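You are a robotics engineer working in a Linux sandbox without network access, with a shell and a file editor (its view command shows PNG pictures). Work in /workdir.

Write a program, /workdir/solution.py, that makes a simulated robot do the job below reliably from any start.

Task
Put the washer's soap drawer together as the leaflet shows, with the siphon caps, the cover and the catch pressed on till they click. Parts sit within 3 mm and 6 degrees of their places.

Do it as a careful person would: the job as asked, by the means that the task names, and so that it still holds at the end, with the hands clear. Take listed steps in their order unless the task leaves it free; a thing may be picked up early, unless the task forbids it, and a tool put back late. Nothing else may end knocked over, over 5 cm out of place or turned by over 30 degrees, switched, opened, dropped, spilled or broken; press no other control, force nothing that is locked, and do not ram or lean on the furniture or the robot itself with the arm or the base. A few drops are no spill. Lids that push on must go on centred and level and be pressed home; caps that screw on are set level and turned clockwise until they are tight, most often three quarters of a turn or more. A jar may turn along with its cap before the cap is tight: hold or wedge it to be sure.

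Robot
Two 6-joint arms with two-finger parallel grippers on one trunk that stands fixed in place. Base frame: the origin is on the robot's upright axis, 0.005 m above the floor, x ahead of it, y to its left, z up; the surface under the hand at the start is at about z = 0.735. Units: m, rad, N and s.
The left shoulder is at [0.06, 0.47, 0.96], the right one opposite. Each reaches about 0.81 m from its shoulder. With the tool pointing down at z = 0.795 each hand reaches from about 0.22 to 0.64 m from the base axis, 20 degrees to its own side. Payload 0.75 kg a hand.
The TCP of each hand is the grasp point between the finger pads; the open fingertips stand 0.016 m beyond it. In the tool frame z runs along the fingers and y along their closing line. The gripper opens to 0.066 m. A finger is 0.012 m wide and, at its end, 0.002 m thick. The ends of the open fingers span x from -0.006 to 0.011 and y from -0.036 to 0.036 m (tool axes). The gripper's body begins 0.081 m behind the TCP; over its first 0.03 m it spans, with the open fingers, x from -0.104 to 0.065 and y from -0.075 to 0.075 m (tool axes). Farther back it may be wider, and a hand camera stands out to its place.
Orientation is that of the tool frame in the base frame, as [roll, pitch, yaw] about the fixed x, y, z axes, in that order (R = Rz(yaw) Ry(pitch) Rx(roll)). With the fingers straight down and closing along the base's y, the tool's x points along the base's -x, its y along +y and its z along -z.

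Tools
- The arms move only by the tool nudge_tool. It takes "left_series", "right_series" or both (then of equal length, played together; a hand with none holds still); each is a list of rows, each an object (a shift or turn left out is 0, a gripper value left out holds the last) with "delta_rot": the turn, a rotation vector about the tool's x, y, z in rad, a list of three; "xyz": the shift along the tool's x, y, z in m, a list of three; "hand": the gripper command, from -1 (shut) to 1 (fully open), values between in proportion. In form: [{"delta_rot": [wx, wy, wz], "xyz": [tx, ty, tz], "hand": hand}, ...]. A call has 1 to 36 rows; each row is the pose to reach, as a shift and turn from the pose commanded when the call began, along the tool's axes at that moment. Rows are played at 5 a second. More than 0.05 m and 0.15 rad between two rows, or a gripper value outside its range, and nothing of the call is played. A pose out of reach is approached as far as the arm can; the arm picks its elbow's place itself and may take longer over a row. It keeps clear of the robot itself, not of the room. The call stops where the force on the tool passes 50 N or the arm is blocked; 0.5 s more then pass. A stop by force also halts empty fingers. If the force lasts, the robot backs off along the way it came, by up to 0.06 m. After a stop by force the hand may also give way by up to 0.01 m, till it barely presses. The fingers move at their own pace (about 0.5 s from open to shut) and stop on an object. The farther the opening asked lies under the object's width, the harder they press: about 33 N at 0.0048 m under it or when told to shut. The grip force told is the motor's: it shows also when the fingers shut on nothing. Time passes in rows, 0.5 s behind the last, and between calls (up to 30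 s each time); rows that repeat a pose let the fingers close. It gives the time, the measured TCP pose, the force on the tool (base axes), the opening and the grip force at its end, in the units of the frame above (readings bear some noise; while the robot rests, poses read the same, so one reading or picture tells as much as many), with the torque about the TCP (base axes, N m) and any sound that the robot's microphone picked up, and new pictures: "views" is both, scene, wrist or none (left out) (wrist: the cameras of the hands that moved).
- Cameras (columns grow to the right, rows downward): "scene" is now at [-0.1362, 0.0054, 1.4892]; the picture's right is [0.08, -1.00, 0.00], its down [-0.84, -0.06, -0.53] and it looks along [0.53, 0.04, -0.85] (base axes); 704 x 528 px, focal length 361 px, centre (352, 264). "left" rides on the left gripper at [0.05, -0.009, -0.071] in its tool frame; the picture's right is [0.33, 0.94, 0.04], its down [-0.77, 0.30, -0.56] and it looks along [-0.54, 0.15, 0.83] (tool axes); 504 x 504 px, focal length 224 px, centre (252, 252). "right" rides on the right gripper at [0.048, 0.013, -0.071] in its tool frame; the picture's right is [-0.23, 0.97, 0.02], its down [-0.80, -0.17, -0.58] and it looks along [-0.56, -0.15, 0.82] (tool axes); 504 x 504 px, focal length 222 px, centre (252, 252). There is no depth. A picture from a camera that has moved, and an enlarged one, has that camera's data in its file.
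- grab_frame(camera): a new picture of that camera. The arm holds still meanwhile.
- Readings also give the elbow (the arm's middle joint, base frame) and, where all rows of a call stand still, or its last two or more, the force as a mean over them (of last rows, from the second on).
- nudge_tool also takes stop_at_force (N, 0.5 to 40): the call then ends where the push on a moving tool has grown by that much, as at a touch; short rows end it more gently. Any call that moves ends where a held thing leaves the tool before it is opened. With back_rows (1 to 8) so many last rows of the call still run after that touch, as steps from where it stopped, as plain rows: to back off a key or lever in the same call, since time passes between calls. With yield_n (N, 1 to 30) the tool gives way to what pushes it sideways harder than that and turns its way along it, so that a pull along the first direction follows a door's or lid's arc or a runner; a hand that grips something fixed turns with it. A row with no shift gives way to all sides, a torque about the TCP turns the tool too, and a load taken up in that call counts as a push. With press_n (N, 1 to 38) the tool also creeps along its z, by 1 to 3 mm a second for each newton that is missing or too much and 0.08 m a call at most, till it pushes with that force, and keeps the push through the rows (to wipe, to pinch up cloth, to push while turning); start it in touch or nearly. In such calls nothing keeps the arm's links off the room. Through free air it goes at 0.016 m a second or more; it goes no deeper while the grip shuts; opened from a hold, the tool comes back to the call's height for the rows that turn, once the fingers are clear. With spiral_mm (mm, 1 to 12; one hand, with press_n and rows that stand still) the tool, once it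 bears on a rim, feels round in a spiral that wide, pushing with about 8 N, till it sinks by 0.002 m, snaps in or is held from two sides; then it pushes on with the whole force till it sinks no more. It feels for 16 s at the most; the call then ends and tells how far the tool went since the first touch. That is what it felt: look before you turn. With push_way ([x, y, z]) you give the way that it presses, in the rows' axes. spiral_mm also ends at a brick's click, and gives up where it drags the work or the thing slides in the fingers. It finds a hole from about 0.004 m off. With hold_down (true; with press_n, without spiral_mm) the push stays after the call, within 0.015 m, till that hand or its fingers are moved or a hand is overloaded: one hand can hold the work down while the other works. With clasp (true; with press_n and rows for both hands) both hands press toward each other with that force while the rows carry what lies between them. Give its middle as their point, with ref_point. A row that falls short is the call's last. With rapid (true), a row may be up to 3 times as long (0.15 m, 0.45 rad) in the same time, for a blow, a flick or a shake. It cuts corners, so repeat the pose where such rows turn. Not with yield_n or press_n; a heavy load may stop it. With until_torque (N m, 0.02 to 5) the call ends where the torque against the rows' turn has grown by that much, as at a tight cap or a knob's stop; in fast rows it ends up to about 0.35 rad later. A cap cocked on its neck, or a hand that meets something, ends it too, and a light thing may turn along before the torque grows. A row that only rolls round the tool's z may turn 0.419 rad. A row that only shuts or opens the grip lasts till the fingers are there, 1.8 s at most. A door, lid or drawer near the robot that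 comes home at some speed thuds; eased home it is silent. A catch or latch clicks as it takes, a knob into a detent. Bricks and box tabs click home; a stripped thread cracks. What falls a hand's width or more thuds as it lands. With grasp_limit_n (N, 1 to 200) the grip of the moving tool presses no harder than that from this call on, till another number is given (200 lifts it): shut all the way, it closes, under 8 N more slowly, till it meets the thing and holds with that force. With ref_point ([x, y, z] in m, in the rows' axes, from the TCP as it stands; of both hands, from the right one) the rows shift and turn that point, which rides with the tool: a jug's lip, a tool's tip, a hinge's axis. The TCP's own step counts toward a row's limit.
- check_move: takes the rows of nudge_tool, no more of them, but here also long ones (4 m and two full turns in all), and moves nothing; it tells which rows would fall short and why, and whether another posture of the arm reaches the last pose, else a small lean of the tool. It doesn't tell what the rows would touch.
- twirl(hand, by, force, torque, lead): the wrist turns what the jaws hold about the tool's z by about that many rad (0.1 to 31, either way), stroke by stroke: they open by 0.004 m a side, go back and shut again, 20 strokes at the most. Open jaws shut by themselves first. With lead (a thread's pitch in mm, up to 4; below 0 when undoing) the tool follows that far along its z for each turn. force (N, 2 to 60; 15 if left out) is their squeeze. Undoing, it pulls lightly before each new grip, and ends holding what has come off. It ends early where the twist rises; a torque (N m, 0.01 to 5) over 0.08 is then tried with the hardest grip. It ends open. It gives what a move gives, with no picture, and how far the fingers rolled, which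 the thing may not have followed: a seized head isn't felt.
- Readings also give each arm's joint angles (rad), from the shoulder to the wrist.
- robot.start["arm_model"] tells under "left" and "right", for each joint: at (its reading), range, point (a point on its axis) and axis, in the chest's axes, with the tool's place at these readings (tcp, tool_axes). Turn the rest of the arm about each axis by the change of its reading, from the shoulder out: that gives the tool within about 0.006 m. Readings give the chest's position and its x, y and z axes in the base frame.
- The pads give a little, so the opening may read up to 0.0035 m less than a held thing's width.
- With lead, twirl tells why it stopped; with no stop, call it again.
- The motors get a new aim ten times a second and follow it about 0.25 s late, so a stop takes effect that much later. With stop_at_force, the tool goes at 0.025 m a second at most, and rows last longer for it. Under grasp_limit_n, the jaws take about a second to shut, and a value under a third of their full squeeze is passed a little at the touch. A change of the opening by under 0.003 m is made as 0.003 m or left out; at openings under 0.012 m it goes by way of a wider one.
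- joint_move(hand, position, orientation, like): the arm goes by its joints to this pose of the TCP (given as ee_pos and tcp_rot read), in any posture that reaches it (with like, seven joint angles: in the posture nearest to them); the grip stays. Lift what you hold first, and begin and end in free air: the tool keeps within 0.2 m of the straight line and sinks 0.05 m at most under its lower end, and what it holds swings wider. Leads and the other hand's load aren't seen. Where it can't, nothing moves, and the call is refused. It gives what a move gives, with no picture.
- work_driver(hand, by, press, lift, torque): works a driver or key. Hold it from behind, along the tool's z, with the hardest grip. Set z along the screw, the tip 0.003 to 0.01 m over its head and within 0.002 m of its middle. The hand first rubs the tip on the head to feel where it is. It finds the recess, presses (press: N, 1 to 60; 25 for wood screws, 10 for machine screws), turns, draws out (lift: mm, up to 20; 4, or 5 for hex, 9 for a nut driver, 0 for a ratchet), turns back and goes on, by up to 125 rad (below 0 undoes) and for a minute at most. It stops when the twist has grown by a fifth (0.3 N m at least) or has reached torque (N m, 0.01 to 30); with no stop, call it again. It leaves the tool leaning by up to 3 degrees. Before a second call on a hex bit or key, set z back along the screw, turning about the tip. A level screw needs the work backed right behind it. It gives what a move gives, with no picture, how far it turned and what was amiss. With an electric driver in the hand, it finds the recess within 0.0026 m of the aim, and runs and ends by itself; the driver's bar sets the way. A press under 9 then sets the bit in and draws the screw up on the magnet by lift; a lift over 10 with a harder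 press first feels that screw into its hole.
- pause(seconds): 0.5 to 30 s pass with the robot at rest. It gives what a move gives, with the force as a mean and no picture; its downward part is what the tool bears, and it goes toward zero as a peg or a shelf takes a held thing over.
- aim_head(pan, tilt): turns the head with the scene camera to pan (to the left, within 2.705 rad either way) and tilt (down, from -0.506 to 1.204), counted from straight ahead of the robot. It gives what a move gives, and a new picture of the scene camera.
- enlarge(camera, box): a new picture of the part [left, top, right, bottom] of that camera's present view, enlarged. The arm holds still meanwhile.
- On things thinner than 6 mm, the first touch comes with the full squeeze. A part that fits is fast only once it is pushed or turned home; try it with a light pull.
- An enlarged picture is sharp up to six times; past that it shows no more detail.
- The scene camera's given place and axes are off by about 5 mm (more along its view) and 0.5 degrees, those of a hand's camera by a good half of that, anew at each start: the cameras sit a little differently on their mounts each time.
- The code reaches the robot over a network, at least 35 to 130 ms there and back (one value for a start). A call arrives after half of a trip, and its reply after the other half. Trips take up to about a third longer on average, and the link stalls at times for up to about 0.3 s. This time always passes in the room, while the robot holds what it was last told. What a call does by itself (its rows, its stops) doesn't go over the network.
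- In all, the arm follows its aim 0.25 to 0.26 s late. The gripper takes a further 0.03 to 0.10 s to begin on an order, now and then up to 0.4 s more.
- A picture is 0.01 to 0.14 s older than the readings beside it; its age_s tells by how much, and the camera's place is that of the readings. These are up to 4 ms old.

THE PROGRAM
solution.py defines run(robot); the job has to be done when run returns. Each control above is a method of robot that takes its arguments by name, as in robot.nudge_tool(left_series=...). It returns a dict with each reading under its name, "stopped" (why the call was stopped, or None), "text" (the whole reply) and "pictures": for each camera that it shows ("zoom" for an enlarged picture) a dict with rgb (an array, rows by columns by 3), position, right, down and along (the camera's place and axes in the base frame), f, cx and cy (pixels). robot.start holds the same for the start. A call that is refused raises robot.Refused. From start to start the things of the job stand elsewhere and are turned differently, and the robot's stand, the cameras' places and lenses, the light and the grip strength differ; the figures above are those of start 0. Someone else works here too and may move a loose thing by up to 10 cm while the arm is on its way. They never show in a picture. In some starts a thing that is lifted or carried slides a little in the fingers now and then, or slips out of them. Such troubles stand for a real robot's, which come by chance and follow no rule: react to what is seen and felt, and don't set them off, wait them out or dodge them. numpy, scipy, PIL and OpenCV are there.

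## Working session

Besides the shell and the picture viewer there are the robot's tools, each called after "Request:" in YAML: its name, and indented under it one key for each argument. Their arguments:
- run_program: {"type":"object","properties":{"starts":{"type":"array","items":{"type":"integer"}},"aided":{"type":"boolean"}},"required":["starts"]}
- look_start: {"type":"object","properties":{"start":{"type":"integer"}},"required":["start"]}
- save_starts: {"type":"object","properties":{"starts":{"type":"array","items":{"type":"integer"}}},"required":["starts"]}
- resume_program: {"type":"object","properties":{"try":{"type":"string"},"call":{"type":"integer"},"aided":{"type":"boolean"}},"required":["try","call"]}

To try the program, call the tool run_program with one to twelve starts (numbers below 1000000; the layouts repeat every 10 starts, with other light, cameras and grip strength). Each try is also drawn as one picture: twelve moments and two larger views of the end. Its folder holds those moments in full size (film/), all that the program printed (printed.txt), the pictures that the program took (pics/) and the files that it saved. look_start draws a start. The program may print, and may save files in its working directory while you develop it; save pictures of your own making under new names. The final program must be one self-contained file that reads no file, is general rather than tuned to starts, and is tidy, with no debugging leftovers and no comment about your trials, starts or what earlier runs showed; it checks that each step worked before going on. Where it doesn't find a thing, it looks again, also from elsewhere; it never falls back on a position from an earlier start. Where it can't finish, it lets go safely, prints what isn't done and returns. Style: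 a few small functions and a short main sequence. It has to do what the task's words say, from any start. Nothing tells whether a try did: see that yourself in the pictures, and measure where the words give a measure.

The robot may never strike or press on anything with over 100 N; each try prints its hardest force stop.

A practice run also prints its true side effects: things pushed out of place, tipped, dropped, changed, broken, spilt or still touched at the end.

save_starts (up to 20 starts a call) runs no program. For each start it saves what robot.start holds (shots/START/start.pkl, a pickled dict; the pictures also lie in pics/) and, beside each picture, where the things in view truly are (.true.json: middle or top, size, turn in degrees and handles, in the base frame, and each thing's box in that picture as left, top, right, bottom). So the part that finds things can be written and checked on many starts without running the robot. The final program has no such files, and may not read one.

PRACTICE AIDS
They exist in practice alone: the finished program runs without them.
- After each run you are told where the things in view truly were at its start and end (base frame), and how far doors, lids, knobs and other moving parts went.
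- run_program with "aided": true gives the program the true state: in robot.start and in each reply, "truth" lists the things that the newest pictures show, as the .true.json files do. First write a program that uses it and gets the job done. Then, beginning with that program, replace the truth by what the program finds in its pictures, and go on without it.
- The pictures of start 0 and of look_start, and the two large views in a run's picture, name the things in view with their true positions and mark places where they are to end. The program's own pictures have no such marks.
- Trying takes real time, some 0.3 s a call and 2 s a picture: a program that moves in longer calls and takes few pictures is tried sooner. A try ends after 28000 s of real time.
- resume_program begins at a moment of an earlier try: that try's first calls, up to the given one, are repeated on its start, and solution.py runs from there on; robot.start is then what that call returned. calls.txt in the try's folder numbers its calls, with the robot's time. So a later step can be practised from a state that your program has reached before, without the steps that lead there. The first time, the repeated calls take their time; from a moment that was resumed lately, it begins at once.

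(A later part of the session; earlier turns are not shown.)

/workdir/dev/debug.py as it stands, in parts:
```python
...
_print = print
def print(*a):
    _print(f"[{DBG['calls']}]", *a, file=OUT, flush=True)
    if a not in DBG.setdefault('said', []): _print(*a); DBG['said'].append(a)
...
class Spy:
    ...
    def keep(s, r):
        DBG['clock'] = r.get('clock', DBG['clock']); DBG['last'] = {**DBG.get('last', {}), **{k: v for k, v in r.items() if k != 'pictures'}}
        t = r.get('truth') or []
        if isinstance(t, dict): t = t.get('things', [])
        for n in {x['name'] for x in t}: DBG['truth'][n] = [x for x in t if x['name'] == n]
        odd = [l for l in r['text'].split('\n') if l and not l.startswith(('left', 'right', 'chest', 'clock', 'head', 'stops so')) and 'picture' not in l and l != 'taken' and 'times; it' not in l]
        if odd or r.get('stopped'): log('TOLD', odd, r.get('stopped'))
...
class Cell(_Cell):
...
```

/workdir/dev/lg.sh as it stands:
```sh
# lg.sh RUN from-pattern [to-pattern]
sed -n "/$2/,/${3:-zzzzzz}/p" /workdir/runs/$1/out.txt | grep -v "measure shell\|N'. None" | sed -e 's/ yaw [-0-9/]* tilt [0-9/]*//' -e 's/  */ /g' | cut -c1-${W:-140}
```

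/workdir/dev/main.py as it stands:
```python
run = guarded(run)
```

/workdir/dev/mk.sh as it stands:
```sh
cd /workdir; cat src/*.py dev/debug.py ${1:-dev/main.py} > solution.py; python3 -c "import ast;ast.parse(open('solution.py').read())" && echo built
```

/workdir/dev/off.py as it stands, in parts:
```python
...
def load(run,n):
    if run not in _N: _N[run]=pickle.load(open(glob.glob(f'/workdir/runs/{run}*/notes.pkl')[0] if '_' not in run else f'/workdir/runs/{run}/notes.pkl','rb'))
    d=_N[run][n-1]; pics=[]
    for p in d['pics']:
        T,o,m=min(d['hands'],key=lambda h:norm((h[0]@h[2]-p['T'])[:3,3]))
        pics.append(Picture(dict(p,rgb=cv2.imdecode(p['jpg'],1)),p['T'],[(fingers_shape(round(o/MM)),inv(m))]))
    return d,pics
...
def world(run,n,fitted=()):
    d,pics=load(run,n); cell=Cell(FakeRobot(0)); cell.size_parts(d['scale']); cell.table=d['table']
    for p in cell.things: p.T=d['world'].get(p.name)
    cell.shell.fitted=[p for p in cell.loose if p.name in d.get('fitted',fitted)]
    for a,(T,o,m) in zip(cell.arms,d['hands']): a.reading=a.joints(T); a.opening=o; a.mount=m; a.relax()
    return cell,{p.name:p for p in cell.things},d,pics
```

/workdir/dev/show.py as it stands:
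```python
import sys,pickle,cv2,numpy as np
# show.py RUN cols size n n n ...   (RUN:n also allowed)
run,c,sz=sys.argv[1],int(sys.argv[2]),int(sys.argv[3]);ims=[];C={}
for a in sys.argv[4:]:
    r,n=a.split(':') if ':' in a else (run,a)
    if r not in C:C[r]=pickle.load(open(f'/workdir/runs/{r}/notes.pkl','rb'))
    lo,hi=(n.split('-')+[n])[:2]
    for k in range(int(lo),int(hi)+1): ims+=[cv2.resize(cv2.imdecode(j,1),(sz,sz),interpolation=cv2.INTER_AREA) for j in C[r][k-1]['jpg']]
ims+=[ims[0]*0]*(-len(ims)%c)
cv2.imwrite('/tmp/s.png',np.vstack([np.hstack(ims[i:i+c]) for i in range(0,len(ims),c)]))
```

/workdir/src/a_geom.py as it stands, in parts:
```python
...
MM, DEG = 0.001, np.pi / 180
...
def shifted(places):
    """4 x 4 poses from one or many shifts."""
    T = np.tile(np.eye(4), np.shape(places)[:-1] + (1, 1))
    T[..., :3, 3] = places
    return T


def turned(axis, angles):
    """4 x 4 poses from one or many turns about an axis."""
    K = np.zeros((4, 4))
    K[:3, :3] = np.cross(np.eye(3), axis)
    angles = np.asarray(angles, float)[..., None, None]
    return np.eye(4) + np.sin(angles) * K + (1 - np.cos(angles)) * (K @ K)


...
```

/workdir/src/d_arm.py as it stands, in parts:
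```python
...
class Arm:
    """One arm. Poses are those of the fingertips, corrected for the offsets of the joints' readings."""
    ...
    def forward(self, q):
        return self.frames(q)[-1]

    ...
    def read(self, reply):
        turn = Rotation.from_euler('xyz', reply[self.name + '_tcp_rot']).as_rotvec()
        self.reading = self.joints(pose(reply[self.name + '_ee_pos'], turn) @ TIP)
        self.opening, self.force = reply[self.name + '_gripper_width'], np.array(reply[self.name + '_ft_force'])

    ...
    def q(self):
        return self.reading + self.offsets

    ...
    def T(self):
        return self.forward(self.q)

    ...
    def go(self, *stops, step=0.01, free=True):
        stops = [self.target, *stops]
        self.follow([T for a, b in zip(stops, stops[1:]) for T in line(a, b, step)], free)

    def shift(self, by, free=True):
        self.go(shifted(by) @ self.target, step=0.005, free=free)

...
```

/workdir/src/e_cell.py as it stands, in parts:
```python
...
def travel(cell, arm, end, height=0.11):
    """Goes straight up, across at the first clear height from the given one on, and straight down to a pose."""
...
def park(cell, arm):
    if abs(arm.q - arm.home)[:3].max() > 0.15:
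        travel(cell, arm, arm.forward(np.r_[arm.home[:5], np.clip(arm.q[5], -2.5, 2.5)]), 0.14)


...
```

```bash
cd /workdir && sed -i "s/'stops so')) and/'stops so', 'stopped')) and/" dev/debug.py; grep -v "TOLD \['stops so" runs/022_start1/out.txt | awk -F'[][]' '$2>=100 && $2<=330' | grep -v "measure shell\|press" | sed -e 's/ yaw [-0-9/]* tilt [0-9/]*//' -e 's/  */ /g' | cut -c1-150
```

```text
[105] at grasp shell [ 0.41 -0.47 0.79]
[106] closed shell 2.9 12.1
[113] down [ 0.67 -1.9 0.15]
[116] station 1.26 [(1.3, [0.35, -0.08], 150)]
[116] plan rear cap right 2.91 16 [(7, 0, 1.9, 41, [0.52, -0.46]), (7, 0, 1.0, 45, [0.29, -0.1])]
[120] #38 measure rear cap 0.82/112 err[-1 2 3] moved [-0.53 0.82 0.97] [-1.36 -0.39 0.46]
[122] #39 measure rear cap 0.78/113 err[-2 2 2] moved [-0.3 -0.13 -0.3 ] [-1.32 -0.05 0.21]
[126] at grasp rear cap [-1.1 -0.94 0.25]
[127] closed rear cap 25.6 36.2
[129] #40 measure rear cap 0.74/114 err[-1 2 3] moved [ 1.21 -0.42 0.89] [-0.61 -0.2 -2.14]
[134] #42 measure rear cap 0.75/114 err[0 0 1] moved [ 0.12 -0.13 0.12] [0.28 0.5 0.15]
[134] sight rear cap [-4.6 0.2 58.8 0.7 -0.7 0. ] [0.7 0.4 2. ] TRUE [-4.9 -1.2 58.1]
[137] #44 measure rear cap 0.74/115 err[0 1 1] moved [-0.02 0.01 0.02] [-0.11 -0.14 0.09]
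[137] sight rear cap [ 0.7 0.1 50.6 -0. 0.2 0. ] [1.8 0.7 1.7] TRUE [ 0.4 -0.5 50.1]
[138] steer [ 0. 0. 44.68] [-0.7 1.2 46. 0.1 0.2 -0. ] [-1.4 -1.2 1.7]
[139] steer [ 0. 0. 39.68] [ 1.4 0.4 40.3 0.2 0.4 -0. ] [-4.3 -4.2 0.9]
[140] steer [ 0. 0. 30.68] [-0.3 -0.2 31.9 0.2 0.5 -0. ] [-3. -2.2 2.3]
[141] steer [ 0. 0. 23.94] [-1.1 -1.1 26.3 -0. 0.7 0. ] [-0.7 1. 2.8]
[142] steer [ 0. 0. 17.21] [-1.3 -0.6 17.6 0. 0.4 -0. ] [-1.1 -0.9 2.1]
[143] steer [ 0. 0. 10.47] [-1.2 -1.1 11.9 0. 0.3 -0. ] [-3. -1.3 1.9]
[144] steer [0. 0. 3.74] [-1.2 -0.1 5.6 0.2 0.4 -0. ] [-4.2 -3.2 1.7]
[145] steer [ 0. 0. -3.] [-1.2 -1.3 2.4 0.1 0.2 -0. ] [-6.7 -7.7 9.1]
[147] #46 measure rear cap 0.47/22 err[0 0 2] moved [-0.14 0.13 -0.15] [ 0.41 0.55 -0. ]
[147] sight rear cap [ 0.2 -0.6 2. 0.1 -0.4 0. ] [-6.7 -7.7 9.1] TRUE [ 0.1 -3.1 1.1]
[154] #48 measure rear cap 0.52/70 err[-1 0 1] moved [-0.35 0.04 1.96] [ 0.01 -0.18 -0.01]
[154] sight rear cap [ 0.3 0.1 2. -0.1 0.2 0. ] [0. 0.5 2.3] TRUE [ 0.5 -1.7 1.1]
[163] TOLD ['heard: snap', 'stops so far: 3, the hardest at 50 N'] None
[168] #50 measure rear cap 0.46/71 err[-1 0 0] moved [-0.06 0.03 0.71] [-0.08 -0.07 -0.09]
[168] sight rear cap [ 0. 0. 0.7 0. 0.1 -0. ] [ 0.8 2.2 -3.7] TRUE [ 0.5 -1.7 0.1]
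[168] station 1.2 [(1.2, [0.35, -0.08], 150)]
[168] plan front cap right 8.29 98 [(23, 0, 1.2, 15, [0.66, -0.31]), (23, 0, 0.6, 5, [0.6, -0.35]), (7, 0, 1.1, 39, [0.6, -0.35]), (7, 0, 1.3, 45, [0.
[173] #51 measure front cap 0.78/108 err[0 2 3] moved [-1.03 1.35 1.96] [0.64 0.89 0.34]
[175] #52 measure front cap 0.78/94 err[0 2 4] moved [0.1 0.08 0.64] [0.36 0.57 0.05]
[179] at grasp front cap [ 0.95 2. -2.84]
[180] closed front cap 17.3 27.9
[182] #53 measure front cap 0.74/79 err[-1 2 4] moved [ 0.97 -1.22 -2.73] [ 0.04 -0.02 0.12]
[184] #54 measure front cap 0.77/78 err[0 2 3] moved [-0.04 -0.05 -0.15] [-0.25 0.15 0.06]
[187] down [ 0.46 -1.61 1.71]
[190] station 1.2 [(1.2, [0.35, -0.08], 150)]
[190] plan front cap right 2.17 25 [(4, 0, 1.6, 54, [0.6, -0.35]), (4, 0, 0.5, 29, [0.34, -0.01])]
[194] #55 measure front cap 0.67/54 err[1 2 3] moved [ 1.57 -0.03 0.35] [ 0.1 -0.12 -0.15]
[196] #56 measure front cap 0.63/42 err[1 2 3] moved [-0.14 -0.26 0.13] [ 0.11 -0.12 -0.69]
[200] at grasp front cap [ 0.54 -0.06 0.54]
[201] closed front cap 25.6 36.2
[203] #57 measure front cap 0.47/40 err[1 2 3] moved [-0.17 0.25 0.76] [-0.41 0.43 1.38]
[207] #59 measure front cap 0.47/40 err[-1 -1 0] moved [ 0.35 -0.3 0.22] [-0.64 -1.36 -0.13]
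[207] sight front cap [-4.1 5.6 61.6 -0.2 2.9 0. ] [0.8 0.1 2.2] TRUE [-3.6 3.3 61.1]
[210] #61 measure front cap 0.50/39 err[0 0 0] moved [0.56 0.07 0.05] [ 0.07 -1.44 0.01]
[210] sight front cap [-0.9 -0.7 50.7 -0.8 1.2 0. ] [-5.5 -5.5 1.2] TRUE [-0.7 -2. 50.1]
[211] steer [ 0. 0. 44.68] [ 0.7 -1.4 44.8 -0.8 1.3 0. ] [0.9 1.2 2.5]
[212] steer [ 0. 0. 39.68] [ 0. 0.9 39.8 -0.7 1.2 0. ] [-0.6 0.1 1.7]
[213] steer [ 0. 0. 30.68] [ 0.8 -1.3 36.3 -1. 0.8 0. ] [-5.2 -6.8 7.5]
[215] #63 measure front cap 0.48/40 err[ 0 -1 0] moved [ 0.03 -0.16 0.02] [-0.39 -0.15 -0.18]
[215] sight front cap [ 0.9 -1.1 36.4 -0.8 1. 0. ] [-5.2 -6.8 7.5] TRUE [ 1.2 -3.2 36.1]
[216] steer [ 0. 0. 66.68] [ 0.6 -0.2 63.5 -0.3 1.3 0. ] [ 0.2 0.6 -3.9]
[218] #65 measure front cap 0.46/40 err[ 0 -1 0] moved [ 0.56 -0.05 0.09] [-0.11 -1.43 0.15]
[218] sight front cap [-0.9 -0.7 63.6 -0.7 2.7 0. ] [ 0.2 0.6 -3.9] TRUE [ 0.7 -2.4 63.1]
[221] #67 measure front cap 0.52/43 err[1 1 0] moved [0.98 0.67 0.27] [ 1.62 -2.43 0.1 ]
[221] sight front cap [-1.9 -2.9 55.6 -2.9 1.3 0. ] [-4.3 -4.6 1. ] TRUE [-0.7 -2. 55.1]
[222] steer [ 0. 0. 44.68] [-1.2 -1.3 45.9 -3. 1.4 0. ] [0.7 0.8 1.9]
[223] steer [ 0. 0. 39.68] [ 0.2 0.4 39.3 -3. 1.4 0. ] [1.3 1.1 1.9]
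[224] steer [ 0. 0. 30.68] [ 1.3 -1.9 36.8 -3.5 1.1 0. ] [-0.5 -1.7 9.9]
[226] #69 measure front cap 0.53/42 err[2 0 0] moved [ 0.09 -0.2 0.05] [-0.55 -0.25 -0.22]
[226] sight front cap [ 1.3 -1.6 37.1 -3.2 1.5 0. ] [-0.5 -1.7 9.9] TRUE [ 3.3 -0.9 36.1]
[227] steer [ 0. 0. 66.68] [ 1.5 1.9 63.4 -2.5 1.8 0. ] [ 0.3 -0.1 -4.1]
[229] #71 measure front cap 0.52/42 err[1 0 1] moved [-0.05 0.14 -0.02] [0.4 0.19 0.06]
[229] sight front cap [ 1.2 1.6 63.1 -2.6 1.4 0. ] [ 0.3 -0.1 -4.1] TRUE [ 2.7 2.2 62.1]
[232] #73 measure front cap 0.52/42 err[2 1 0] moved [ 0.04 -0.09 0.06] [-0.25 -0.08 -0.08]
[232] sight front cap [-2.5 1.1 54.6 0.1 0.4 -0. ] [-5.1 -6.1 1. ] TRUE [-1.3 1.1 54.1]
[233] steer [ 0. 1. 44.68] [ 1.7 -0.5 44.4 0.1 0.5 -0. ] [1.2 0.1 2.3]
[234] steer [ 0. 1. 39.68] [ 0.2 0.9 38.2 0.4 0.4 -0. ] [-0.7 -1. 1.8]
[235] steer [ 0. 1. 30.68] [ 0.7 -1.4 37. -0.1 -0.2 0. ] [ 1.4 -0.4 10. ]
[237] #75 measure front cap 0.51/42 err[1 0 1] moved [-0.03 0.1 0.03] [0.24 0.1 0.01]
[237] sight front cap [ 1.3 -1.6 37.1 -0.4 -0.4 0. ] [ 1.4 -0.4 10. ] TRUE [ 1.6 -1.9 36.1]
[238] steer [ 0. 0. 66.68] [-0.9 1. 64.8 0.1 -0. 0. ] [ 1.5 1.6 -3.8]
[240] #77 measure front cap 0.52/42 err[1 1 0] moved [ 0.05 -0.07 0.01] [-0.17 -0.02 -0.01]
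[240] sight front cap [-1.4 1.3 64.5 0.4 0.2 -0. ] [ 1.5 1.6 -3.8] TRUE [-1.3 1.1 64.1]
[243] #79 measure front cap 0.55/42 err[2 1 0] moved [ 0.07 -0.1 -0.06] [-0.26 -0.26 -0.16]
[243] sight front cap [ 0.7 -1.9 54. -0.3 0.5 0. ] [ 0.4 -0.1 1.4] TRUE [ 1.6 -1.9 53.1]
[244] steer [ 0. -1. 44.68] [ 0. -2.1 46.1 -0.3 0.5 0. ] [0.1 1.3 2.2]
[245] steer [ 0. -1. 39.68] [ 0.4 -0. 40.7 -0.3 0.5 0. ] [0.7 0.8 2. ]
[246] steer [ 0. -1. 30.68] [ 1.1 -1.9 36.9 -0.6 -0.1 0. ] [-4.1 -6.3 10.1]
[248] #81 measure front cap 0.53/42 err[1 1 0] moved [ 0.01 -0.35 0.04] [-0.97 -0.08 -0.07]
[248] sight front cap [ 0.8 -1.1 37. 0.1 0.4 -0. ] [-4.1 -6.3 10.1] TRUE [ 1.1 -1. 36.1]
[249] steer [ 0. 0. 66.68] [-0.1 1.4 62.4 0.5 1. -0. ] [ 2.1 3. -4.6]
[251] #83 measure front cap 0.53/43 err[1 1 0] moved [ 0.33 -0.58 0.09] [-1.52 -0.8 -0.14]
[251] sight front cap [-1.7 2.1 62.3 1.6 2.4 -0. ] [ 2.1 3. -4.6] TRUE [ 0.1 0.7 62.1]
[254] #85 measure front cap 0.48/44 err[1 0 0] moved [ 0.08 -0.29 -0.03] [-0.79 -0.27 -0.24]
[254] sight front cap [-1.3 0.1 54.3 0.2 0.8 -0. ] [1.3 1.3 2.5] TRUE [-0.3 -0.6 54.1]
[255] steer [ 1. 0. 44.68] [ 1.4 0.1 44.7 0.3 0.7 -0. ] [-0.2 -0.8 2.6]
[256] steer [ 1. 0. 39.68] [ 0.6 1.8 37.4 0.7 0.7 -0. ] [-2.6 -3.4 1.9]
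[257] steer [ 1. 0. 30.68] [ 0.7 -1.7 37.1 0.2 0.5 -0. ] [-5. -7.7 6.4]
[259] #87 measure front cap 0.53/45 err[ 1 -1 1] moved [ 0.03 -0.35 0.04] [-0.92 -0.17 -0.02]
[259] sight front cap [ 0.3 -1.2 37.2 0.9 1.1 -0. ] [-5. -7.7 6.4] TRUE [ 2. -2.8 36.1]
[260] steer [ 0. 0. 66.68] [ 0.2 -2.2 66.1 1.1 0.8 -0. ] [ 0. 0.8 -4.7]
[262] #89 measure front cap 0.43/45 err[2 0 1] moved [ 0.13 -0.45 0.05] [-1.11 -0.31 -0.11]
[262] sight front cap [-0.8 -1.6 66.1 2.2 1.7 -0. ] [ 0. 0.8 -4.7] TRUE [ 1.2 -3.2 65.1]
[265] #91 measure front cap 0.52/44 err[2 0 0] moved [-0.08 0.42 -0.09] [1.02 0.16 0.05]
[265] sight front cap [-0. -0.7 53.2 -1.3 -0.3 0. ] [1.3 1.3 1.4] TRUE [ 1.1 -1. 53.1]
[266] steer [-1. 0. 44.68] [ 0.2 -0.5 46.2 -1.5 -0.2 0. ] [1.1 0.5 3. ]
[267] steer [-1. 0. 39.68] [-1.4 -0.4 40.6 -1.6 -0.2 0. ] [1. 0.9 2.9]
[268] steer [-1. 0. 30.68] [-1.2 -1.1 37.1 -1.8 -0.7 0. ] [-1.9 -3.4 8.9]
[270] #93 measure front cap 0.53/43 err[2 0 0] moved [-0.03 0.02 0.02] [ 0.04 0.03 -0.02]
[270] sight front cap [-0.9 -0.8 37. -1.8 -0.9 0. ] [-1.9 -3.4 8.9] TRUE [-0.3 -0.6 36.1]
[271] steer [ 0. 0. 66.68] [ 1.5 1.7 63.2 -0.9 -0.6 0. ] [ 0.4 0.6 -4.1]
[271] Setback: the front cap does not go in.
[274] #94 measure front cap 0.40/46 err[1 0 3] moved [ 0.04 -0.66 0.26] [-1.5 0.31 -0.2 ]
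[277] down [1.17 1.56 2.71]
[280] station 1.23 [(1.2, [0.35, -0.08], 150)]
[280] plan front cap right 0.43 4 [(1, 0, 0.2, 0, [0.59, -0.37]), (1, 0, 0.2, 0, [0.34, -0.01])]
[284] #95 measure front cap 0.72/69 err[1 3 3] moved [-2.59 4.28 -0.79] [ 0.13 -0.49 -0.33]
[286] #96 measure front cap 0.75/69 err[0 2 3] moved [-0.24 -0.32 0.12] [ 0.07 0.01 -0.14]
[290] at grasp front cap [ 0.66 -0.61 -1.14]
[291] closed front cap 25.6 36.2
[293] #97 measure front cap 0.68/79 err[0 3 3] moved [-0.8 0.69 -0.91] [-0.56 1.46 0.4 ]
[296] #99 measure front cap 0.66/78 err[-1 1 1] moved [ 0.01 -0.03 0.07] [0.04 0.06 0.44]
[296] sight front cap [-4.3 0.8 67.2 0.3 0.3 -0. ] [0.5 1.7 2.5] TRUE [-4.3 -1.7 66.1]
[299] #101 measure front cap 0.66/78 err[-1 0 1] moved [-0.02 0.03 -0.05] [-0.03 0.01 0.43]
[299] sight front cap [-1.4 -0.2 51. -0.1 0. 0. ] [0.7 0.8 3.5] TRUE [-1.6 -2.5 50.1]
[300] steer [ 0. 0. 44.68] [-1.5 -0.8 45.3 -0.2 0. 0. ] [0.2 1.3 3. ]
[301] steer [ 0. 0. 39.68] [ 0.4 0.3 39.8 -0.1 0.1 0. ] [0.3 0.4 1.9]
[302] steer [ 0. 0. 30.68] [ 0.1 0.2 30.8 -0.2 0. 0. ] [0.4 2.1 1.6]
[303] steer [ 0. 0. 23.94] [ 0.2 -0.4 23.9 -0.1 0.1 0. ] [0.5 0.5 1.8]
[304] steer [ 0. 0. 17.21] [-0.6 0.8 16.2 0. 0.2 -0. ] [-1.4 -0.8 2.2]
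[305] steer [ 0. 0. 10.47] [-0.6 0.6 9.9 0.1 0.3 -0. ] [1.7 1. 1.9]
[306] steer [0. 0. 3.74] [-0.9 0.5 4. -0. 0.3 0. ] [0.7 1. 1.8]
[307] steer [ 0. 0. -3.] [-0.8 -0.3 2.1 -0.1 0.3 0. ] [-4.1 -3.9 10. ]
[309] #103 measure front cap 0.46/78 err[0 1 1] moved [-0.11 -0.02 -0.05] [ 0.14 0.12 -0.32]
[309] sight front cap [-0.1 -0.6 2.1 -0.2 0.4 0. ] [-4.1 -3.9 10. ] TRUE [-0.7 -2. 1.1]
[316] #105 measure front cap 0.62/70 err[-1 1 1] moved [-0.21 -0.19 2.11] [ 0.38 -0.17 0.01]
[316] sight front cap [ 0.1 0.1 2.1 -0.4 -0. 0. ] [-2.8 -4.9 0.7] TRUE [-0.7 -2. 1.1]
[325] TOLD ['heard: snap', 'stops so far: 3, the hardest at 50 N'] None
[330] #107 measure front cap 0.56/70 err[-1 1 0] moved [0.01 0.05 0.89] [ 0.58 -0.4 -0.01]
[330] sight front cap [-0. -0.3 0.9 -0.7 0.1 0. ] [ 3.2 6.3 -2.8] TRUE [-0.7 -2. 0.1]
[330] station 0.956 [(1.0, [0.35, -0.08], 150)]
[330] plan cover left 0.751 4 [(4, 1, 0.3, 15, [0.47, 0.12]), (4, 1, 0.4, 15, [0.32, -0.06])]
```

```bash
cd /workdir && cat > dev/lg.sh <<'E'
# lg.sh RUN fromcall tocall [exclude-regex]
grep -v "TOLD \['stops so" /workdir/runs/$1/out.txt | awk -F'[][]' -v a=$2 -v b=${3:-99999} '$2>=a && $2<=b' | grep -v -E "${4:-measure shell|press}" | sed -e 's/ yaw [-0-9/]* tilt [0-9/]*//' -e 's/  */ /g' -e 's/ moved .*//' -e 's/\[ /[/g' -e 's/ \]/]/g' | cut -c1-${W:-130}
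E
sh dev/lg.sh 022_start1 330 440 "measure shell|press|steer"; python3 dev/show.py 022_start1 4 380 111-114
```

```text
[330] #107 measure front cap 0.56/70 err[-1 1 0]
[330] sight front cap [-0. -0.3 0.9 -0.7 0.1 0.] [3.2 6.3 -2.8] TRUE [-0.7 -2. 0.1]
[330] station 0.956 [(1.0, [0.35, -0.08], 150)]
[330] plan cover left 0.751 4 [(4, 1, 0.3, 15, [0.47, 0.12]), (4, 1, 0.4, 15, [0.32, -0.06])]
[334] #108 measure cover 0.87/169 err[-1 0 1]
[336] #109 measure cover 0.87/148 err[-1 0 1]
[340] at grasp cover [-2.49 0.97 0.62]
[341] closed cover 11.5 21.6
[343] #110 measure cover 0.73/95 err[-1 0 1]
[346] #112 measure cover 0.80/90 err[-1 0 2]
[346] sight cover [3.8 -1.8 36.8 0. 0.2 -0.5] [-5.2 7.7 -1.2] TRUE [3.7 -2.6 36.3]
[349] #114 measure cover 0.79/91 err[-2 1 2]
[349] sight cover [-0.9 -2.1 22.7 -0.1 0.1 0.1] [-5.8 9.4 0.8] TRUE [-2.1 -2.4 22.3]
[354] #116 measure cover 0.76/95 err[-1 0 2]
[354] sight cover [-3.9 1.1 9. 1. 0.2 -0.5] [3.7 -6.4 11.] TRUE [-3.2 1.6 7.3]
[357] #118 measure cover 0.77/92 err[-1 1 2]
[357] sight cover [2. -0.3 32.1 0. -0.1 0.1] [-0.3 -0.3 -4.5] TRUE [1.4 -0.4 31.3]
[360] #120 measure cover 0.77/91 err[-1 1 2]
[360] sight cover [-0.3 -0. 27.3 0.2 0.4 -0.2] [-4.8 8.2 0.7] TRUE [-0.8 -0.5 27.3]
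[365] #122 measure cover 0.77/93 err[-2 0 2]
[365] sight cover [-2.3 0.4 8.3 1.1 0.3 -0.8] [1.6 0.4 4.8] TRUE [-1.8 1.2 7.3]
[368] #124 measure cover 0.75/93 err[-1 1 2]
[368] sight cover [2.5 0.3 32.7 0.3 0.3 0.] [0.9 -1.8 -5.5] TRUE [2.3 0.1 32.3]
[371] #126 measure cover 0.76/92 err[-2 1 2]
[371] sight cover [-0.2 0.4 26.4 -0.1 0.4 -0.] [-5.3 10.1 0.7] TRUE [-1.3 0.4 26.3]
[376] #128 measure cover 0.78/92 err[-1 1 2]
[376] sight cover [-1. 1.2 8.4 0.6 0.3 -0.9] [0.8 -1.5 6.6] TRUE [-0.9 1.7 7.3]
[379] #130 measure cover 0.76/93 err[-2 0 2]
[379] sight cover [3.2 -1.2 32. -0.3 -0.2 0.1] [1.1 -1.4 -4.3] TRUE [2.4 -2.2 31.3]
[382] #132 measure cover 0.78/92 err[-2 1 2]
[382] sight cover [-1.6 -1.3 27.4 0.1 0.3 -0.] [-5.1 9.4 0.6] TRUE [-2.6 -1.5 27.3]
[387] #134 measure cover 0.77/93 err[-1 0 2]
[387] sight cover [-0.6 -0.4 8.7 1. 0.2 -0.7] [0.8 -1.2 4.7] TRUE [-0.8 -0.5 7.3]
[390] #136 measure cover 0.78/92 err[-1 1 2]
[390] sight cover [2.1 -1. 35.5 0.2 0. -0.1] [2.9 -4.3 -5.] TRUE [1.9 -1.3 35.3]
[393] #138 measure cover 0.76/91 err[-1 1 2]
[393] sight cover [0.6 -0.3 26.4 -0.1 0.2 -0.2] [-6. 10.6 -1.] TRUE [0.1 -0. 26.3]
[398] #140 measure cover 0.79/92 err[-1 0 2]
[398] sight cover [-1.3 1.3 8.3 0.8 0.3 -1.] [-7. 11.2 6.6] TRUE [-0.9 1.7 7.3]
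[401] #142 measure cover 0.79/91 err[-1 1 2]
[401] sight cover [1.8 0.2 31.8 -0. -0.4 -0.1] [-0.6 0.1 -5.] TRUE [0.9 0.4 31.3]
[404] #144 measure cover 0.78/93 err[-2 1 2]
[404] sight cover [-0.2 0.8 29.1 0.2 0.3 -0.] [0. -0.3 1.2] TRUE [-1.3 0.4 29.3]
[409] #146 measure cover 0.77/95 err[-1 0 2]
[409] sight cover [-3.5 1.6 7.7 0.8 0.6 0.1] [3.8 -5.9 11.7] TRUE [-4. 1.1 7.3]
[410] Setback: the cover does not go in.
[413] #147 measure cover 0.80/94 err[-1 1 0]
[416] down [1.16 -0.01 0.12]
[419] station 1.01 [(1.0, [0.35, -0.08], 150)]
[419] plan cover left 0.61 4 [(8, 1, 0.2, 15, [0.42, 0.21]), (8, 1, 0.4, 15, [0.31, -0.06])]
[422] #148 measure cover 0.89/197 err[-1 -1 1]
[424] #149 measure cover 0.88/173 err[-1 -1 1]
[428] at grasp cover [0.06 0.94 0.88]
[429] closed cover 11.5 21.6
[431] #150 measure cover 0.81/111 err[-2 0 0]
[435] #152 measure cover 0.72/112 err[0 1 1]
[435] sight cover [1.1 0.6 37.2 -0.8 -1.3 0.3] [-5.4 10.5 -0.4] TRUE [1.9 -1.3 36.3]
[438] #154 measure cover 0.73/113 err[0 1 1]
[438] sight cover [-2.1 -1. 23.8 -0.1 -0.2 0.4] [6. -9.7 -1.5] TRUE [-1.6 -3.2 22.3]
```

View /tmp/s.png

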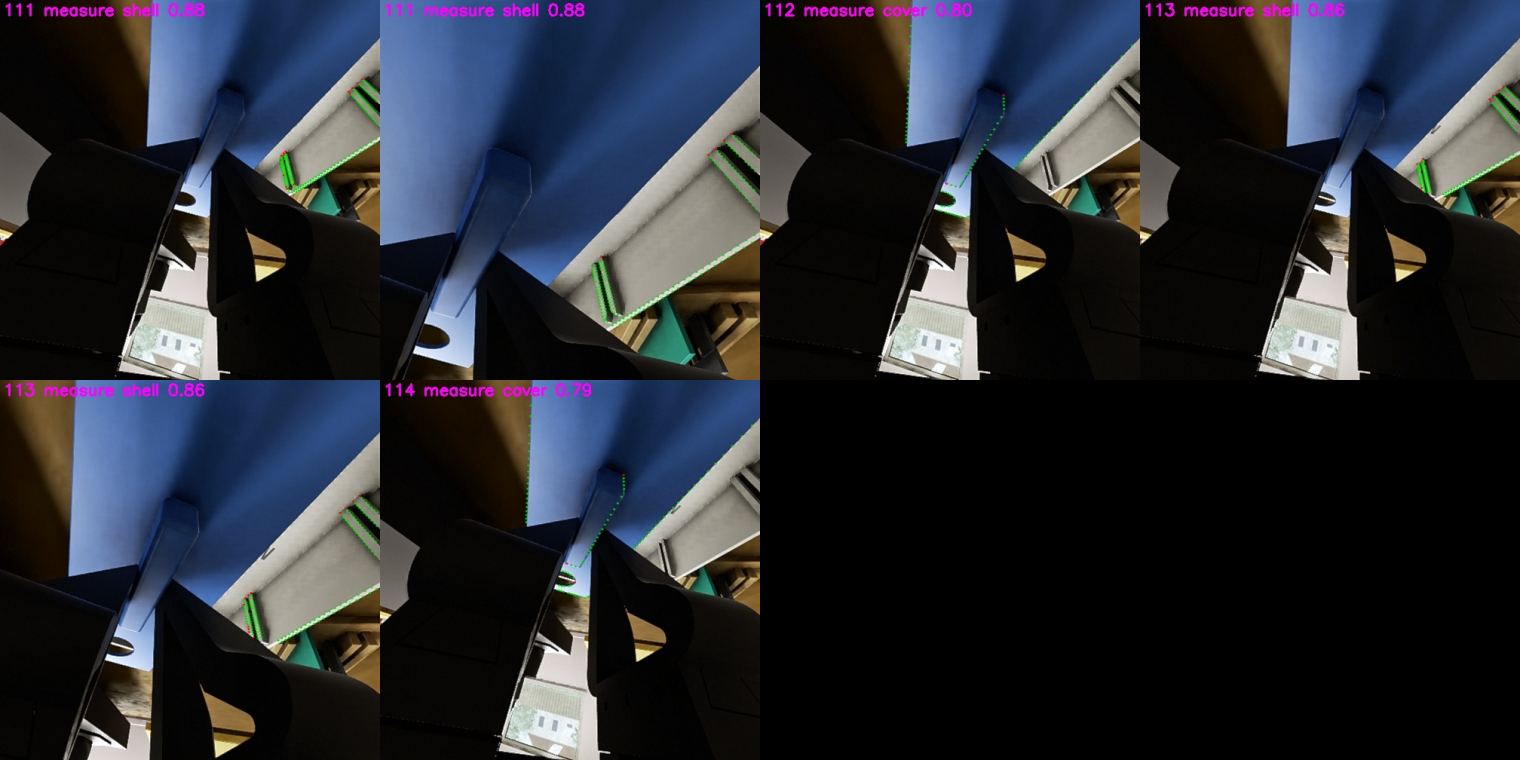

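```bash
cd /workdir && sh dev/lg.sh 022_start1 349 450 "measure|press|sight" | sed 's/steer //' ; python3 - <<'E'
import pickle,numpy as np
exec(open('dev/off.py').read())
M=pickle.load(open('runs/022_start1/moves.pkl','rb'))
cell,P,d,pics=world('022_start1',32)
k=0
for i,m in enumerate(M):
    a=cell.arms[m[0]=='left']; T=a.forward(m[-1])
    if m[0]=='left' and T[1,3]<0 and T[2,3]<0.87:
        k+=1
        if k<18: print(i,int(m[1]),m[2],'dq',((m[7]-m[5])/DEG).round(1),'err',((m[8]-m[7])/DEG),'lead',m[4][:3]/DEG, m[8][2].round(2))
E
```

```text
[350] [0. 0. 16.38] [0.4 0.2 16.4 -0.2 -0. 0.1] [-2.6 4.6 0.2]
[351] [0. 0. 11.38] [-0.9 0.7 12.8 -0.1 0.2 0.2] [0.6 0.5 2.1]
[352] [0. 0. 2.38] [-3.3 2. 7.7 0.6 0.7 -0.1] [3.7 -6.4 11.]
[355] [0. 0. 38.38] [0.9 -1.6 32.8 0.2 -0.6 -0.4] [-0.3 -0.3 -4.5]
[361] [0. 0. 16.38] [-1.7 0.5 17.9 0.2 0.6 -0.1] [1.7 -2.3 1.3]
[362] [0. 0. 11.38] [0.2 -0.2 11.3 0.1 0.5 -0.] [1.4 -2.4 0.8]
[363] [0. 0. 2.38] [-1. 1.7 7.8 0.6 1. -0.1] [1.6 0.4 4.8]
[366] [0. 0. 38.38] [1. -1.6 33. 0.5 -0.4 -0.8] [0.9 -1.8 -5.5]
[372] [0. 1. 16.38] [-1.8 2.8 19.5 0. 0.7 -0.1] [1.1 -2.4 1.8]
[373] [0. 1. 11.38] [0.5 0.7 10.9 0. 0.5 -0.2] [5.2 -9.7 -0.6]
[374] [0. 1. 2.38] [-0.6 1.9 7.6 0.4 1.1 -0.3] [0.8 -1.5 6.6]
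[377] [0. 0. 38.38] [2.5 -2.5 32.5 -0. -0.4 -0.5] [1.1 -1.4 -4.3]
[383] [0. -1. 16.38] [-1.5 1.4 18.1 -0. 0.4 -0.3] [1.3 -2.6 2.2]
[384] [0. -1. 11.38] [1.5 0.6 9.1 0.4 0.2 0.1] [6.1 -11.6 -2.2]
[385] [0. -1. 2.38] [-0.3 0.2 7.5 0.6 0.5 -0.3] [0.8 -1.2 4.7]
[388] [0. 0. 38.38] [1. -1.7 36.3 0.5 -0.3 -0.5] [2.9 -4.3 -5.]
[394] [1. 0. 16.38] [-0.9 0.8 18.1 0.1 0.7 -0.1] [0.7 -0.8 1.9]
[395] [1. 0. 11.38] [1.7 -0.4 9.8 0.1 0.6 0.2] [1.6 -3.1 0.2]
[396] [1. 0. 2.38] [-0.8 2.2 7.8 0.6 1.1 -0.5] [-7. 11.2 6.6]
[399] [0. 0. 38.38] [1. -0.6 32.4 0.2 -0.7 -0.4] [-0.6 0.1 -5.]
[405] [-1. 0. 16.38] [-1.7 1. 16.6 0.2 0.3 -0.1] [0.2 -0.2 2.2]
[406] [-1. 0. 11.38] [-2.4 0.6 12.8 0.3 0.4 -0.2] [2.6 -1.9 1.6]
[407] [-1. 0. 2.38] [-3.2 1.7 7.6 0.7 0.9 0.] [3.8 -5.9 11.7]
[410] [0. 0. 38.38] [1.4 -1.9 30.8 0.1 -0.2 0.2] [0. -0.3 -5.]
[410] Setback: the cover does not go in.
[416] down [1.16 -0.01 0.12]
[419] station 1.01 [(1.0, [0.35, -0.08], 150)]
[419] plan cover left 0.61 4 [(8, 1, 0.2, 15, [0.42, 0.21]), (8, 1, 0.4, 15, [0.31, -0.06])]
[428] at grasp cover [0.06 0.94 0.88]
[429] closed cover 11.5 21.6
[439] [0. 0. 16.38] [2.5 2.5 15.1 -0. -0.2 0.4] [-1.3 2. 0.]
[440] [0. 0. 11.38] [-1.4 -1.7 12.9 0.1 -0.2 0.5] [-5. 9.1 -0.4]
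[441] [0. 0. 2.38] [-1.6 1.8 7.4 0.4 0.3 0.5] [-0.2 2.4 6.7]
[444] [0. 0. 38.38] [1.4 1.7 35. 0.1 0.5 0.3] [2.9 -4.2 -4.1]
[450] [0. 0. 16.38] [-1. 0.7 18.4 0.2 0.3 0.] [-0.3 -1.7 1.5]
154 1 28 dq [-17.3   6.5 -27.2 -22.1  27.4  90. ] err [-0.38 -0.12  0.09  0.48  0.37 -0.23] lead [-0.17  0.76 -0.3 ] 0.74
155 1 2 dq [ 0.   2.1 -1.4 -0.1 -0.6 -0.3] err [ 0.19 -0.06  0.19 -0.   -0.04 -0.04] lead [ 0.17  0.76 -0.3 ] 0.72
156 1 2 dq [-0.2  0.5  0.3 -0.  -0.8 -0. ] err [-0.05  0.1  -0.21  0.06  0.25 -0.08] lead [-0.17  0.76  0.3 ] 0.72
157 1 1 dq [ 0.   0.4  0.2 -0.1 -0.6  0.2] err [-0.03 -0.07 -0.15  0.03 -0.05 -0.07] lead [0.17 0.76 0.3 ] 0.72
158 0 3 dq [ 0.   0.5  1.2 -0.2 -1.6  0.4] err [ 0.11 -0.07 -0.82 -0.31  0.25  0.44] lead [0.17 0.76 0.3 ] 0.72
159 1 7 dq [-0.3 -2.4 -1.2  0.7  4.1 -1.7] err [ 0.09  0.32  0.44 -0.01 -0.35  0.32] lead [-0.17 -0.76 -0.3 ] 0.71
160 1 1 dq [ 0.1  1.  -0.3 -0.  -0.8  0.3] err [ 0.01 -0.49  0.08 -0.07  0.09  0.03] lead [ 0.17  0.76 -0.3 ] 0.71
161 1 3 dq [-0.   0.7  0.8 -0.1 -1.5  0.4] err [ 0.    0.16 -0.6   0.15  0.23 -0.13] lead [-0.06  0.76  0.3 ] 0.71
162 1 2 dq [-0.1 -0.   1.3 -0.1 -1.3  0.3] err [-0.01  0.06 -0.12  0.07  0.17 -0.2 ] lead [-0.17  0.72  0.3 ] 0.73
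163 0 2 dq [-0.   0.7  0.3 -0.1 -1.   0.3] err [-0.02 -0.59  0.16 -0.23 -0.19  0.17] lead [-0.17  0.76  0.3 ] 0.74
164 1 8 dq [-0.2 -2.  -2.1  0.7  4.6 -1.5] err [ 0.11  0.17  0.71 -0.12 -0.55  0.29] lead [-0.17 -0.76 -0.3 ] 0.72
165 1 1 dq [ 0.1  1.6 -1.2  0.1  0.1  0.1] err [-0.11 -0.28 -0.1   0.17  0.12 -0.14] lead [ 0.17  0.76 -0.3 ] 0.69
166 1 3 dq [-0.1  0.7  0.6 -0.1 -1.3  0.3] err [-0.08  0.17 -0.93  0.1   0.45 -0.15] lead [-0.17  0.76  0.3 ] 0.69
167 1 2 dq [ 0.1 -0.1  1.8 -0.2 -1.7  0.5] err [ 0.04  0.04  0.02 -0.1   0.11  0.13] lead [ 0.17 -0.65  0.3 ] 0.72
168 0 2 dq [-0.   0.8  0.1 -0.1 -0.9  0.2] err [-0.02 -0.8   0.59 -0.09 -0.43  0.21] lead [0.14 0.76 0.3 ] 0.73
169 1 8 dq [ 0.  -1.8 -2.6  0.5  4.8 -1.3] err [ 0.02 -0.35  1.78  0.1  -1.18 -0.03] lead [ 0.   -0.76 -0.3 ] 0.72
170 1 1 dq [ 0.1  1.2 -0.5 -0.3 -0.9  0.5] err [ 0.17 -0.45  0.01 -0.04  0.16  0.21] lead [ 0.17  0.76 -0.3 ] 0.71
```

```bash
cd /workdir && cat dev/exp2.py dev/exp3.py | cut -c1-200; ls runs | tail -25 | tr '\n' ' '
```

```text
@guarded
def run(robot):
    cell = Cell(robot)
    calibrate(cell)
    find_leaflet(cell)
    search(cell, [p for p in cell.things if p not in (cell.shell, cell.leaflet)])
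    print('missing', [p.name for p in cell.things if p.T is None])
    move = station_move(cell)
    if move: take(cell, move); put_down(cell, move.arm, move.place)
    for part in cell.loose:
        while True:
            move = seating_move(cell, part); back = part.T @ move.twin
            take(cell, move)
            if move.final: break
            put_down(cell, move.arm, move.place)
        try: insert(cell, move.arm, move.place)
        except Setback as e: log('SETBACK', e); put_down(cell, move.arm, back); continue
        part.seated = True; sight(cell, move.arm, part)
        if part.clicks: press(cell, part)
    for arm in cell.arms: park(cell, arm)
@guarded
def run(robot):
    global STICTION
    cell = Cell(robot); S0 = STICTION.copy(); rng = np.random.default_rng(1); R = {}
    for arm in cell.arms:
        park(cell, cell.other(arm))
        for lean, az in ((10, 0), (40, 30)):
            T0 = shifted([.28, .02 * arm.side, .84]) @ turned(Z, -arm.side * (64 + az) * DEG) @ turned(Y, (180 - lean) * DEG) @ turned(Z, .5)
            tipl = apply(inv(T0), T0[:3, 3] - Z * .045)
            travel(cell, arm, shifted(Z * .05) @ T0)
            for rep in range(2):
              for name, full, gain, k, step, dz in (('full', 1, 1, 1, .002, 4), ('tr2', 0, 1, 1, .002, 4), ('tr5', 0, 1, 1, .02, 4), ('tr5k', 0, 1, .7, .02, 4), ('tr5kg', 0, .6, .7, .02, 4), ('tr8k', 
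                STICTION = S0 * k
                arm.go(shifted(Z * (.02 + 5 * dz * MM) + rng.normal(size=3) * .003) @ T0); arm.go(shifted(Z * 5 * dz * MM) @ T0)
                for i in (4, 3, 2, 1):
                    T = shifted(Z * i * dz * MM) @ T0
                    d = apply(T, tipl) - apply(arm.T, tipl); d[:2] *= gain; d[2] = -dz * MM; z0 = apply(arm.T, tipl)[2]
                    arm.go(T if full else shifted(d) @ arm.T, step=step)
                    e = apply(arm.T, tipl) - apply(T, tipl); e[2] = apply(arm.T, tipl)[2] - z0 - d[2]
                    R.setdefault(name, []).append([*(turned(Z, -arm.q[0])[:3, :3] @ e / MM), norm(turn_of(arm.T @ inv(T))) / DEG])
    for k, v in R.items(): v = np.array(v); log(k, 'rms', np.sqrt((v ** 2).mean(0)), 'max', abs(v).max(0), 'by posture', np.sqrt((v[:, :2] ** 2).sum(1).reshape(4, -1).mean(1)), 'by step', np.sqrt((v[:
010_start1 010_start2 010_start3 010_start4 010_start5 010_start6 010_start7 010_start8 010_start9 011_start4 012_start0 013_start0 014_start0 015_start0 016_start0 017_start0 017_start9 018_start0 019_start0 020_start0 021_start0 022_start1 022_start3 023_start1 024_start1 
```

```bash
cd /workdir && cat > dev/exp4.py <<'E'
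@guarded
def run(robot):
    cell = Cell(robot); rng = np.random.default_rng(1); R = {}
    play = Arm.play; mode = [None]
    def play2(s, aims):
        a = aims[-1]; w = np.zeros(6); w[1] = -np.sign(s.lead[1]) * DEG
        extra = {None: [], 'base': [], 'one': [], 'rep': [a] * 6, 'w.5': [a + .5 * w, a] * 3, 'w1': [a + w, a] * 3, 'wdec': [a + w, a, a + .6 * w, a, a + .3 * w, a]}[mode[0]]
        play(s, [*aims, *extra])
    Arm.play = play2
    arm = cell.arms[0]; park(cell, cell.arms[1])
    for r in (.595, .53):
        T0 = shifted([.06 + r * np.cos(1.15), -.47 + r * np.sin(1.15), .83]) @ turned(Z, 1.15) @ turned(Y, 180 * DEG) @ turned(Z, .5)
        mode[0] = None; travel(cell, arm, shifted(Z * .03) @ T0)
        for rep in range(3):
          for name in ('base', 'one', 'rep', 'w.5', 'w1', 'wdec'):
            mode[0] = name
            arm.go(shifted(Z * .03 + rng.normal(size=3) * .002) @ T0); arm.shift(T0[:3, 3] + Z * .02 - arm.T[:3, 3])
            for i in (3, 2, 1, 0):
                p = T0[:3, 3] + Z * i * .005 + [*rng.normal(size=2) * .0007, 0]
                arm.go(shifted(p - arm.T[:3, 3]) @ arm.T, step=.05 if name == 'one' else .004)
                m = DBG['moves'][-1]
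                R.setdefault((r, name), []).append([*(turned(Z, -arm.q[0])[:3, :3] @ (arm.T[:3, 3] - p) / MM), *((m[8] - m[7]) / DEG)[[0, 1, 2, 4]]])
        _print(arm.q)
    for k, v in R.items(): v = np.array(v); _print(k, 'mean', v.mean(0), 'sd', v.std(0))
E
sh dev/mk.sh dev/exp4.py
```

```text
built
```

Request:
run_program:
  starts: [1]
  aided: true

```text
start 1: the program ran to its end; ended at 556 s after 219 calls; force stops 0; side effects: none; picture: runs/025_start1/film.png
truly, at the start (base frame, m): soap drawer shell middle [0.475, -0.082, 0.766], turned 92.0 degrees; liquid gate middle [0.443, -0.232, 0.782], turned 91.0 degrees; powder comb middle [0.47, -0.258, 0.782], turned 85.0 degrees; drawer front middle [0.577, 0.315, 0.777], turned 89.0 degrees; siphon cap middle [0.497, -0.474, 0.745], turned -66.0 degrees; siphon cap middle [0.665, -0.33, 0.745], turned 46.0 degrees; softener cover middle [0.474, 0.117, 0.747], turned -111.0 degrees; drawer catch middle [0.578, -0.259, 0.741], turned -49.0 degrees; slotted board middle [0.46, -0.296, 0.747], turned -90.0 degrees
truly, at the end (base frame, m): soap drawer shell middle [0.475, -0.082, 0.766], turned 92.0 degrees; liquid gate middle [0.443, -0.232, 0.782], turned 91.0 degrees; powder comb middle [0.47, -0.258, 0.782], turned 85.0 degrees; drawer front middle [0.577, 0.315, 0.777], turned 89.0 degrees; siphon cap middle [0.497, -0.474, 0.745], turned -66.0 degrees; siphon cap middle [0.665, -0.33, 0.745], turned 46.0 degrees; softener cover middle [0.474, 0.117, 0.747], turned -111.0 degrees; slotted board middle [0.46, -0.296, 0.747], turned -90.0 degrees
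[ 1.14  1.39  0.21 -0.    1.77  0.49]
[1.14 0.94 0.96 0.   1.24 0.49]
(0.595, 'base') mean [-39.34  -0.15 -16.36   0.     0.25  -0.12  -0.01] sd [8.74 1.02 8.01 0.12 1.4  1.65 0.95]
(0.595, 'one') mean [-35.16   0.11 -13.79   0.01   0.17  -0.39   0.27] sd [7.6  0.94 5.86 0.07 0.68 1.66 0.89]
(0.595, 'rep') mean [-36.29   0.08 -15.45  -0.01   0.37  -0.49   0.23] sd [8.58 1.12 5.05 0.11 0.83 1.19 0.64]
(0.595, 'w.5') mean [-36.9   -0.15 -13.44  -0.01   0.03  -0.2    0.13] sd [ 9.12  1.76 12.78  0.15  1.31  2.49  1.28]
(0.595, 'w1') mean [-36.51   0.28 -16.15   0.01   0.2    0.     0.01] sd [9.65 1.36 8.86 0.11 1.2  2.07 1.17]
(0.595, 'wdec') mean [-28.85   0.12 -10.76   0.     0.17  -0.87   0.52] sd [10.47  2.06 12.88  0.15  1.15  1.64  1.01]
(0.53, 'base') mean [-0.14  0.18  0.1   0.02  0.   -0.03  0.07] sd [1.1  0.73 1.24 0.08 0.17 0.34 0.26]
(0.53, 'one') mean [ 0.2   0.2   0.39  0.02 -0.   -0.07  0.05] sd [0.43 0.86 0.88 0.11 0.12 0.2  0.25]
(0.53, 'rep') mean [ 0.1  -0.25  0.09 -0.03  0.03 -0.08  0.06] sd [0.74 0.65 0.82 0.08 0.14 0.32 0.22]
(0.53, 'w.5') mean [ 0.39  0.21  0.17  0.03  0.03 -0.09 -0.01] sd [2.61 0.95 4.28 0.1  0.24 0.61 0.44]
(0.53, 'w1') mean [-0.23  0.1  -0.39  0.01  0.04  0.01  0.02] sd [2.44 1.64 2.96 0.17 0.19 0.63 0.31]
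(0.53, 'wdec') mean [ 0.02 -0.24 -0.07 -0.02  0.05 -0.07  0.06] sd [2.41 1.15 2.83 0.12 0.09 0.58 0.28]
```

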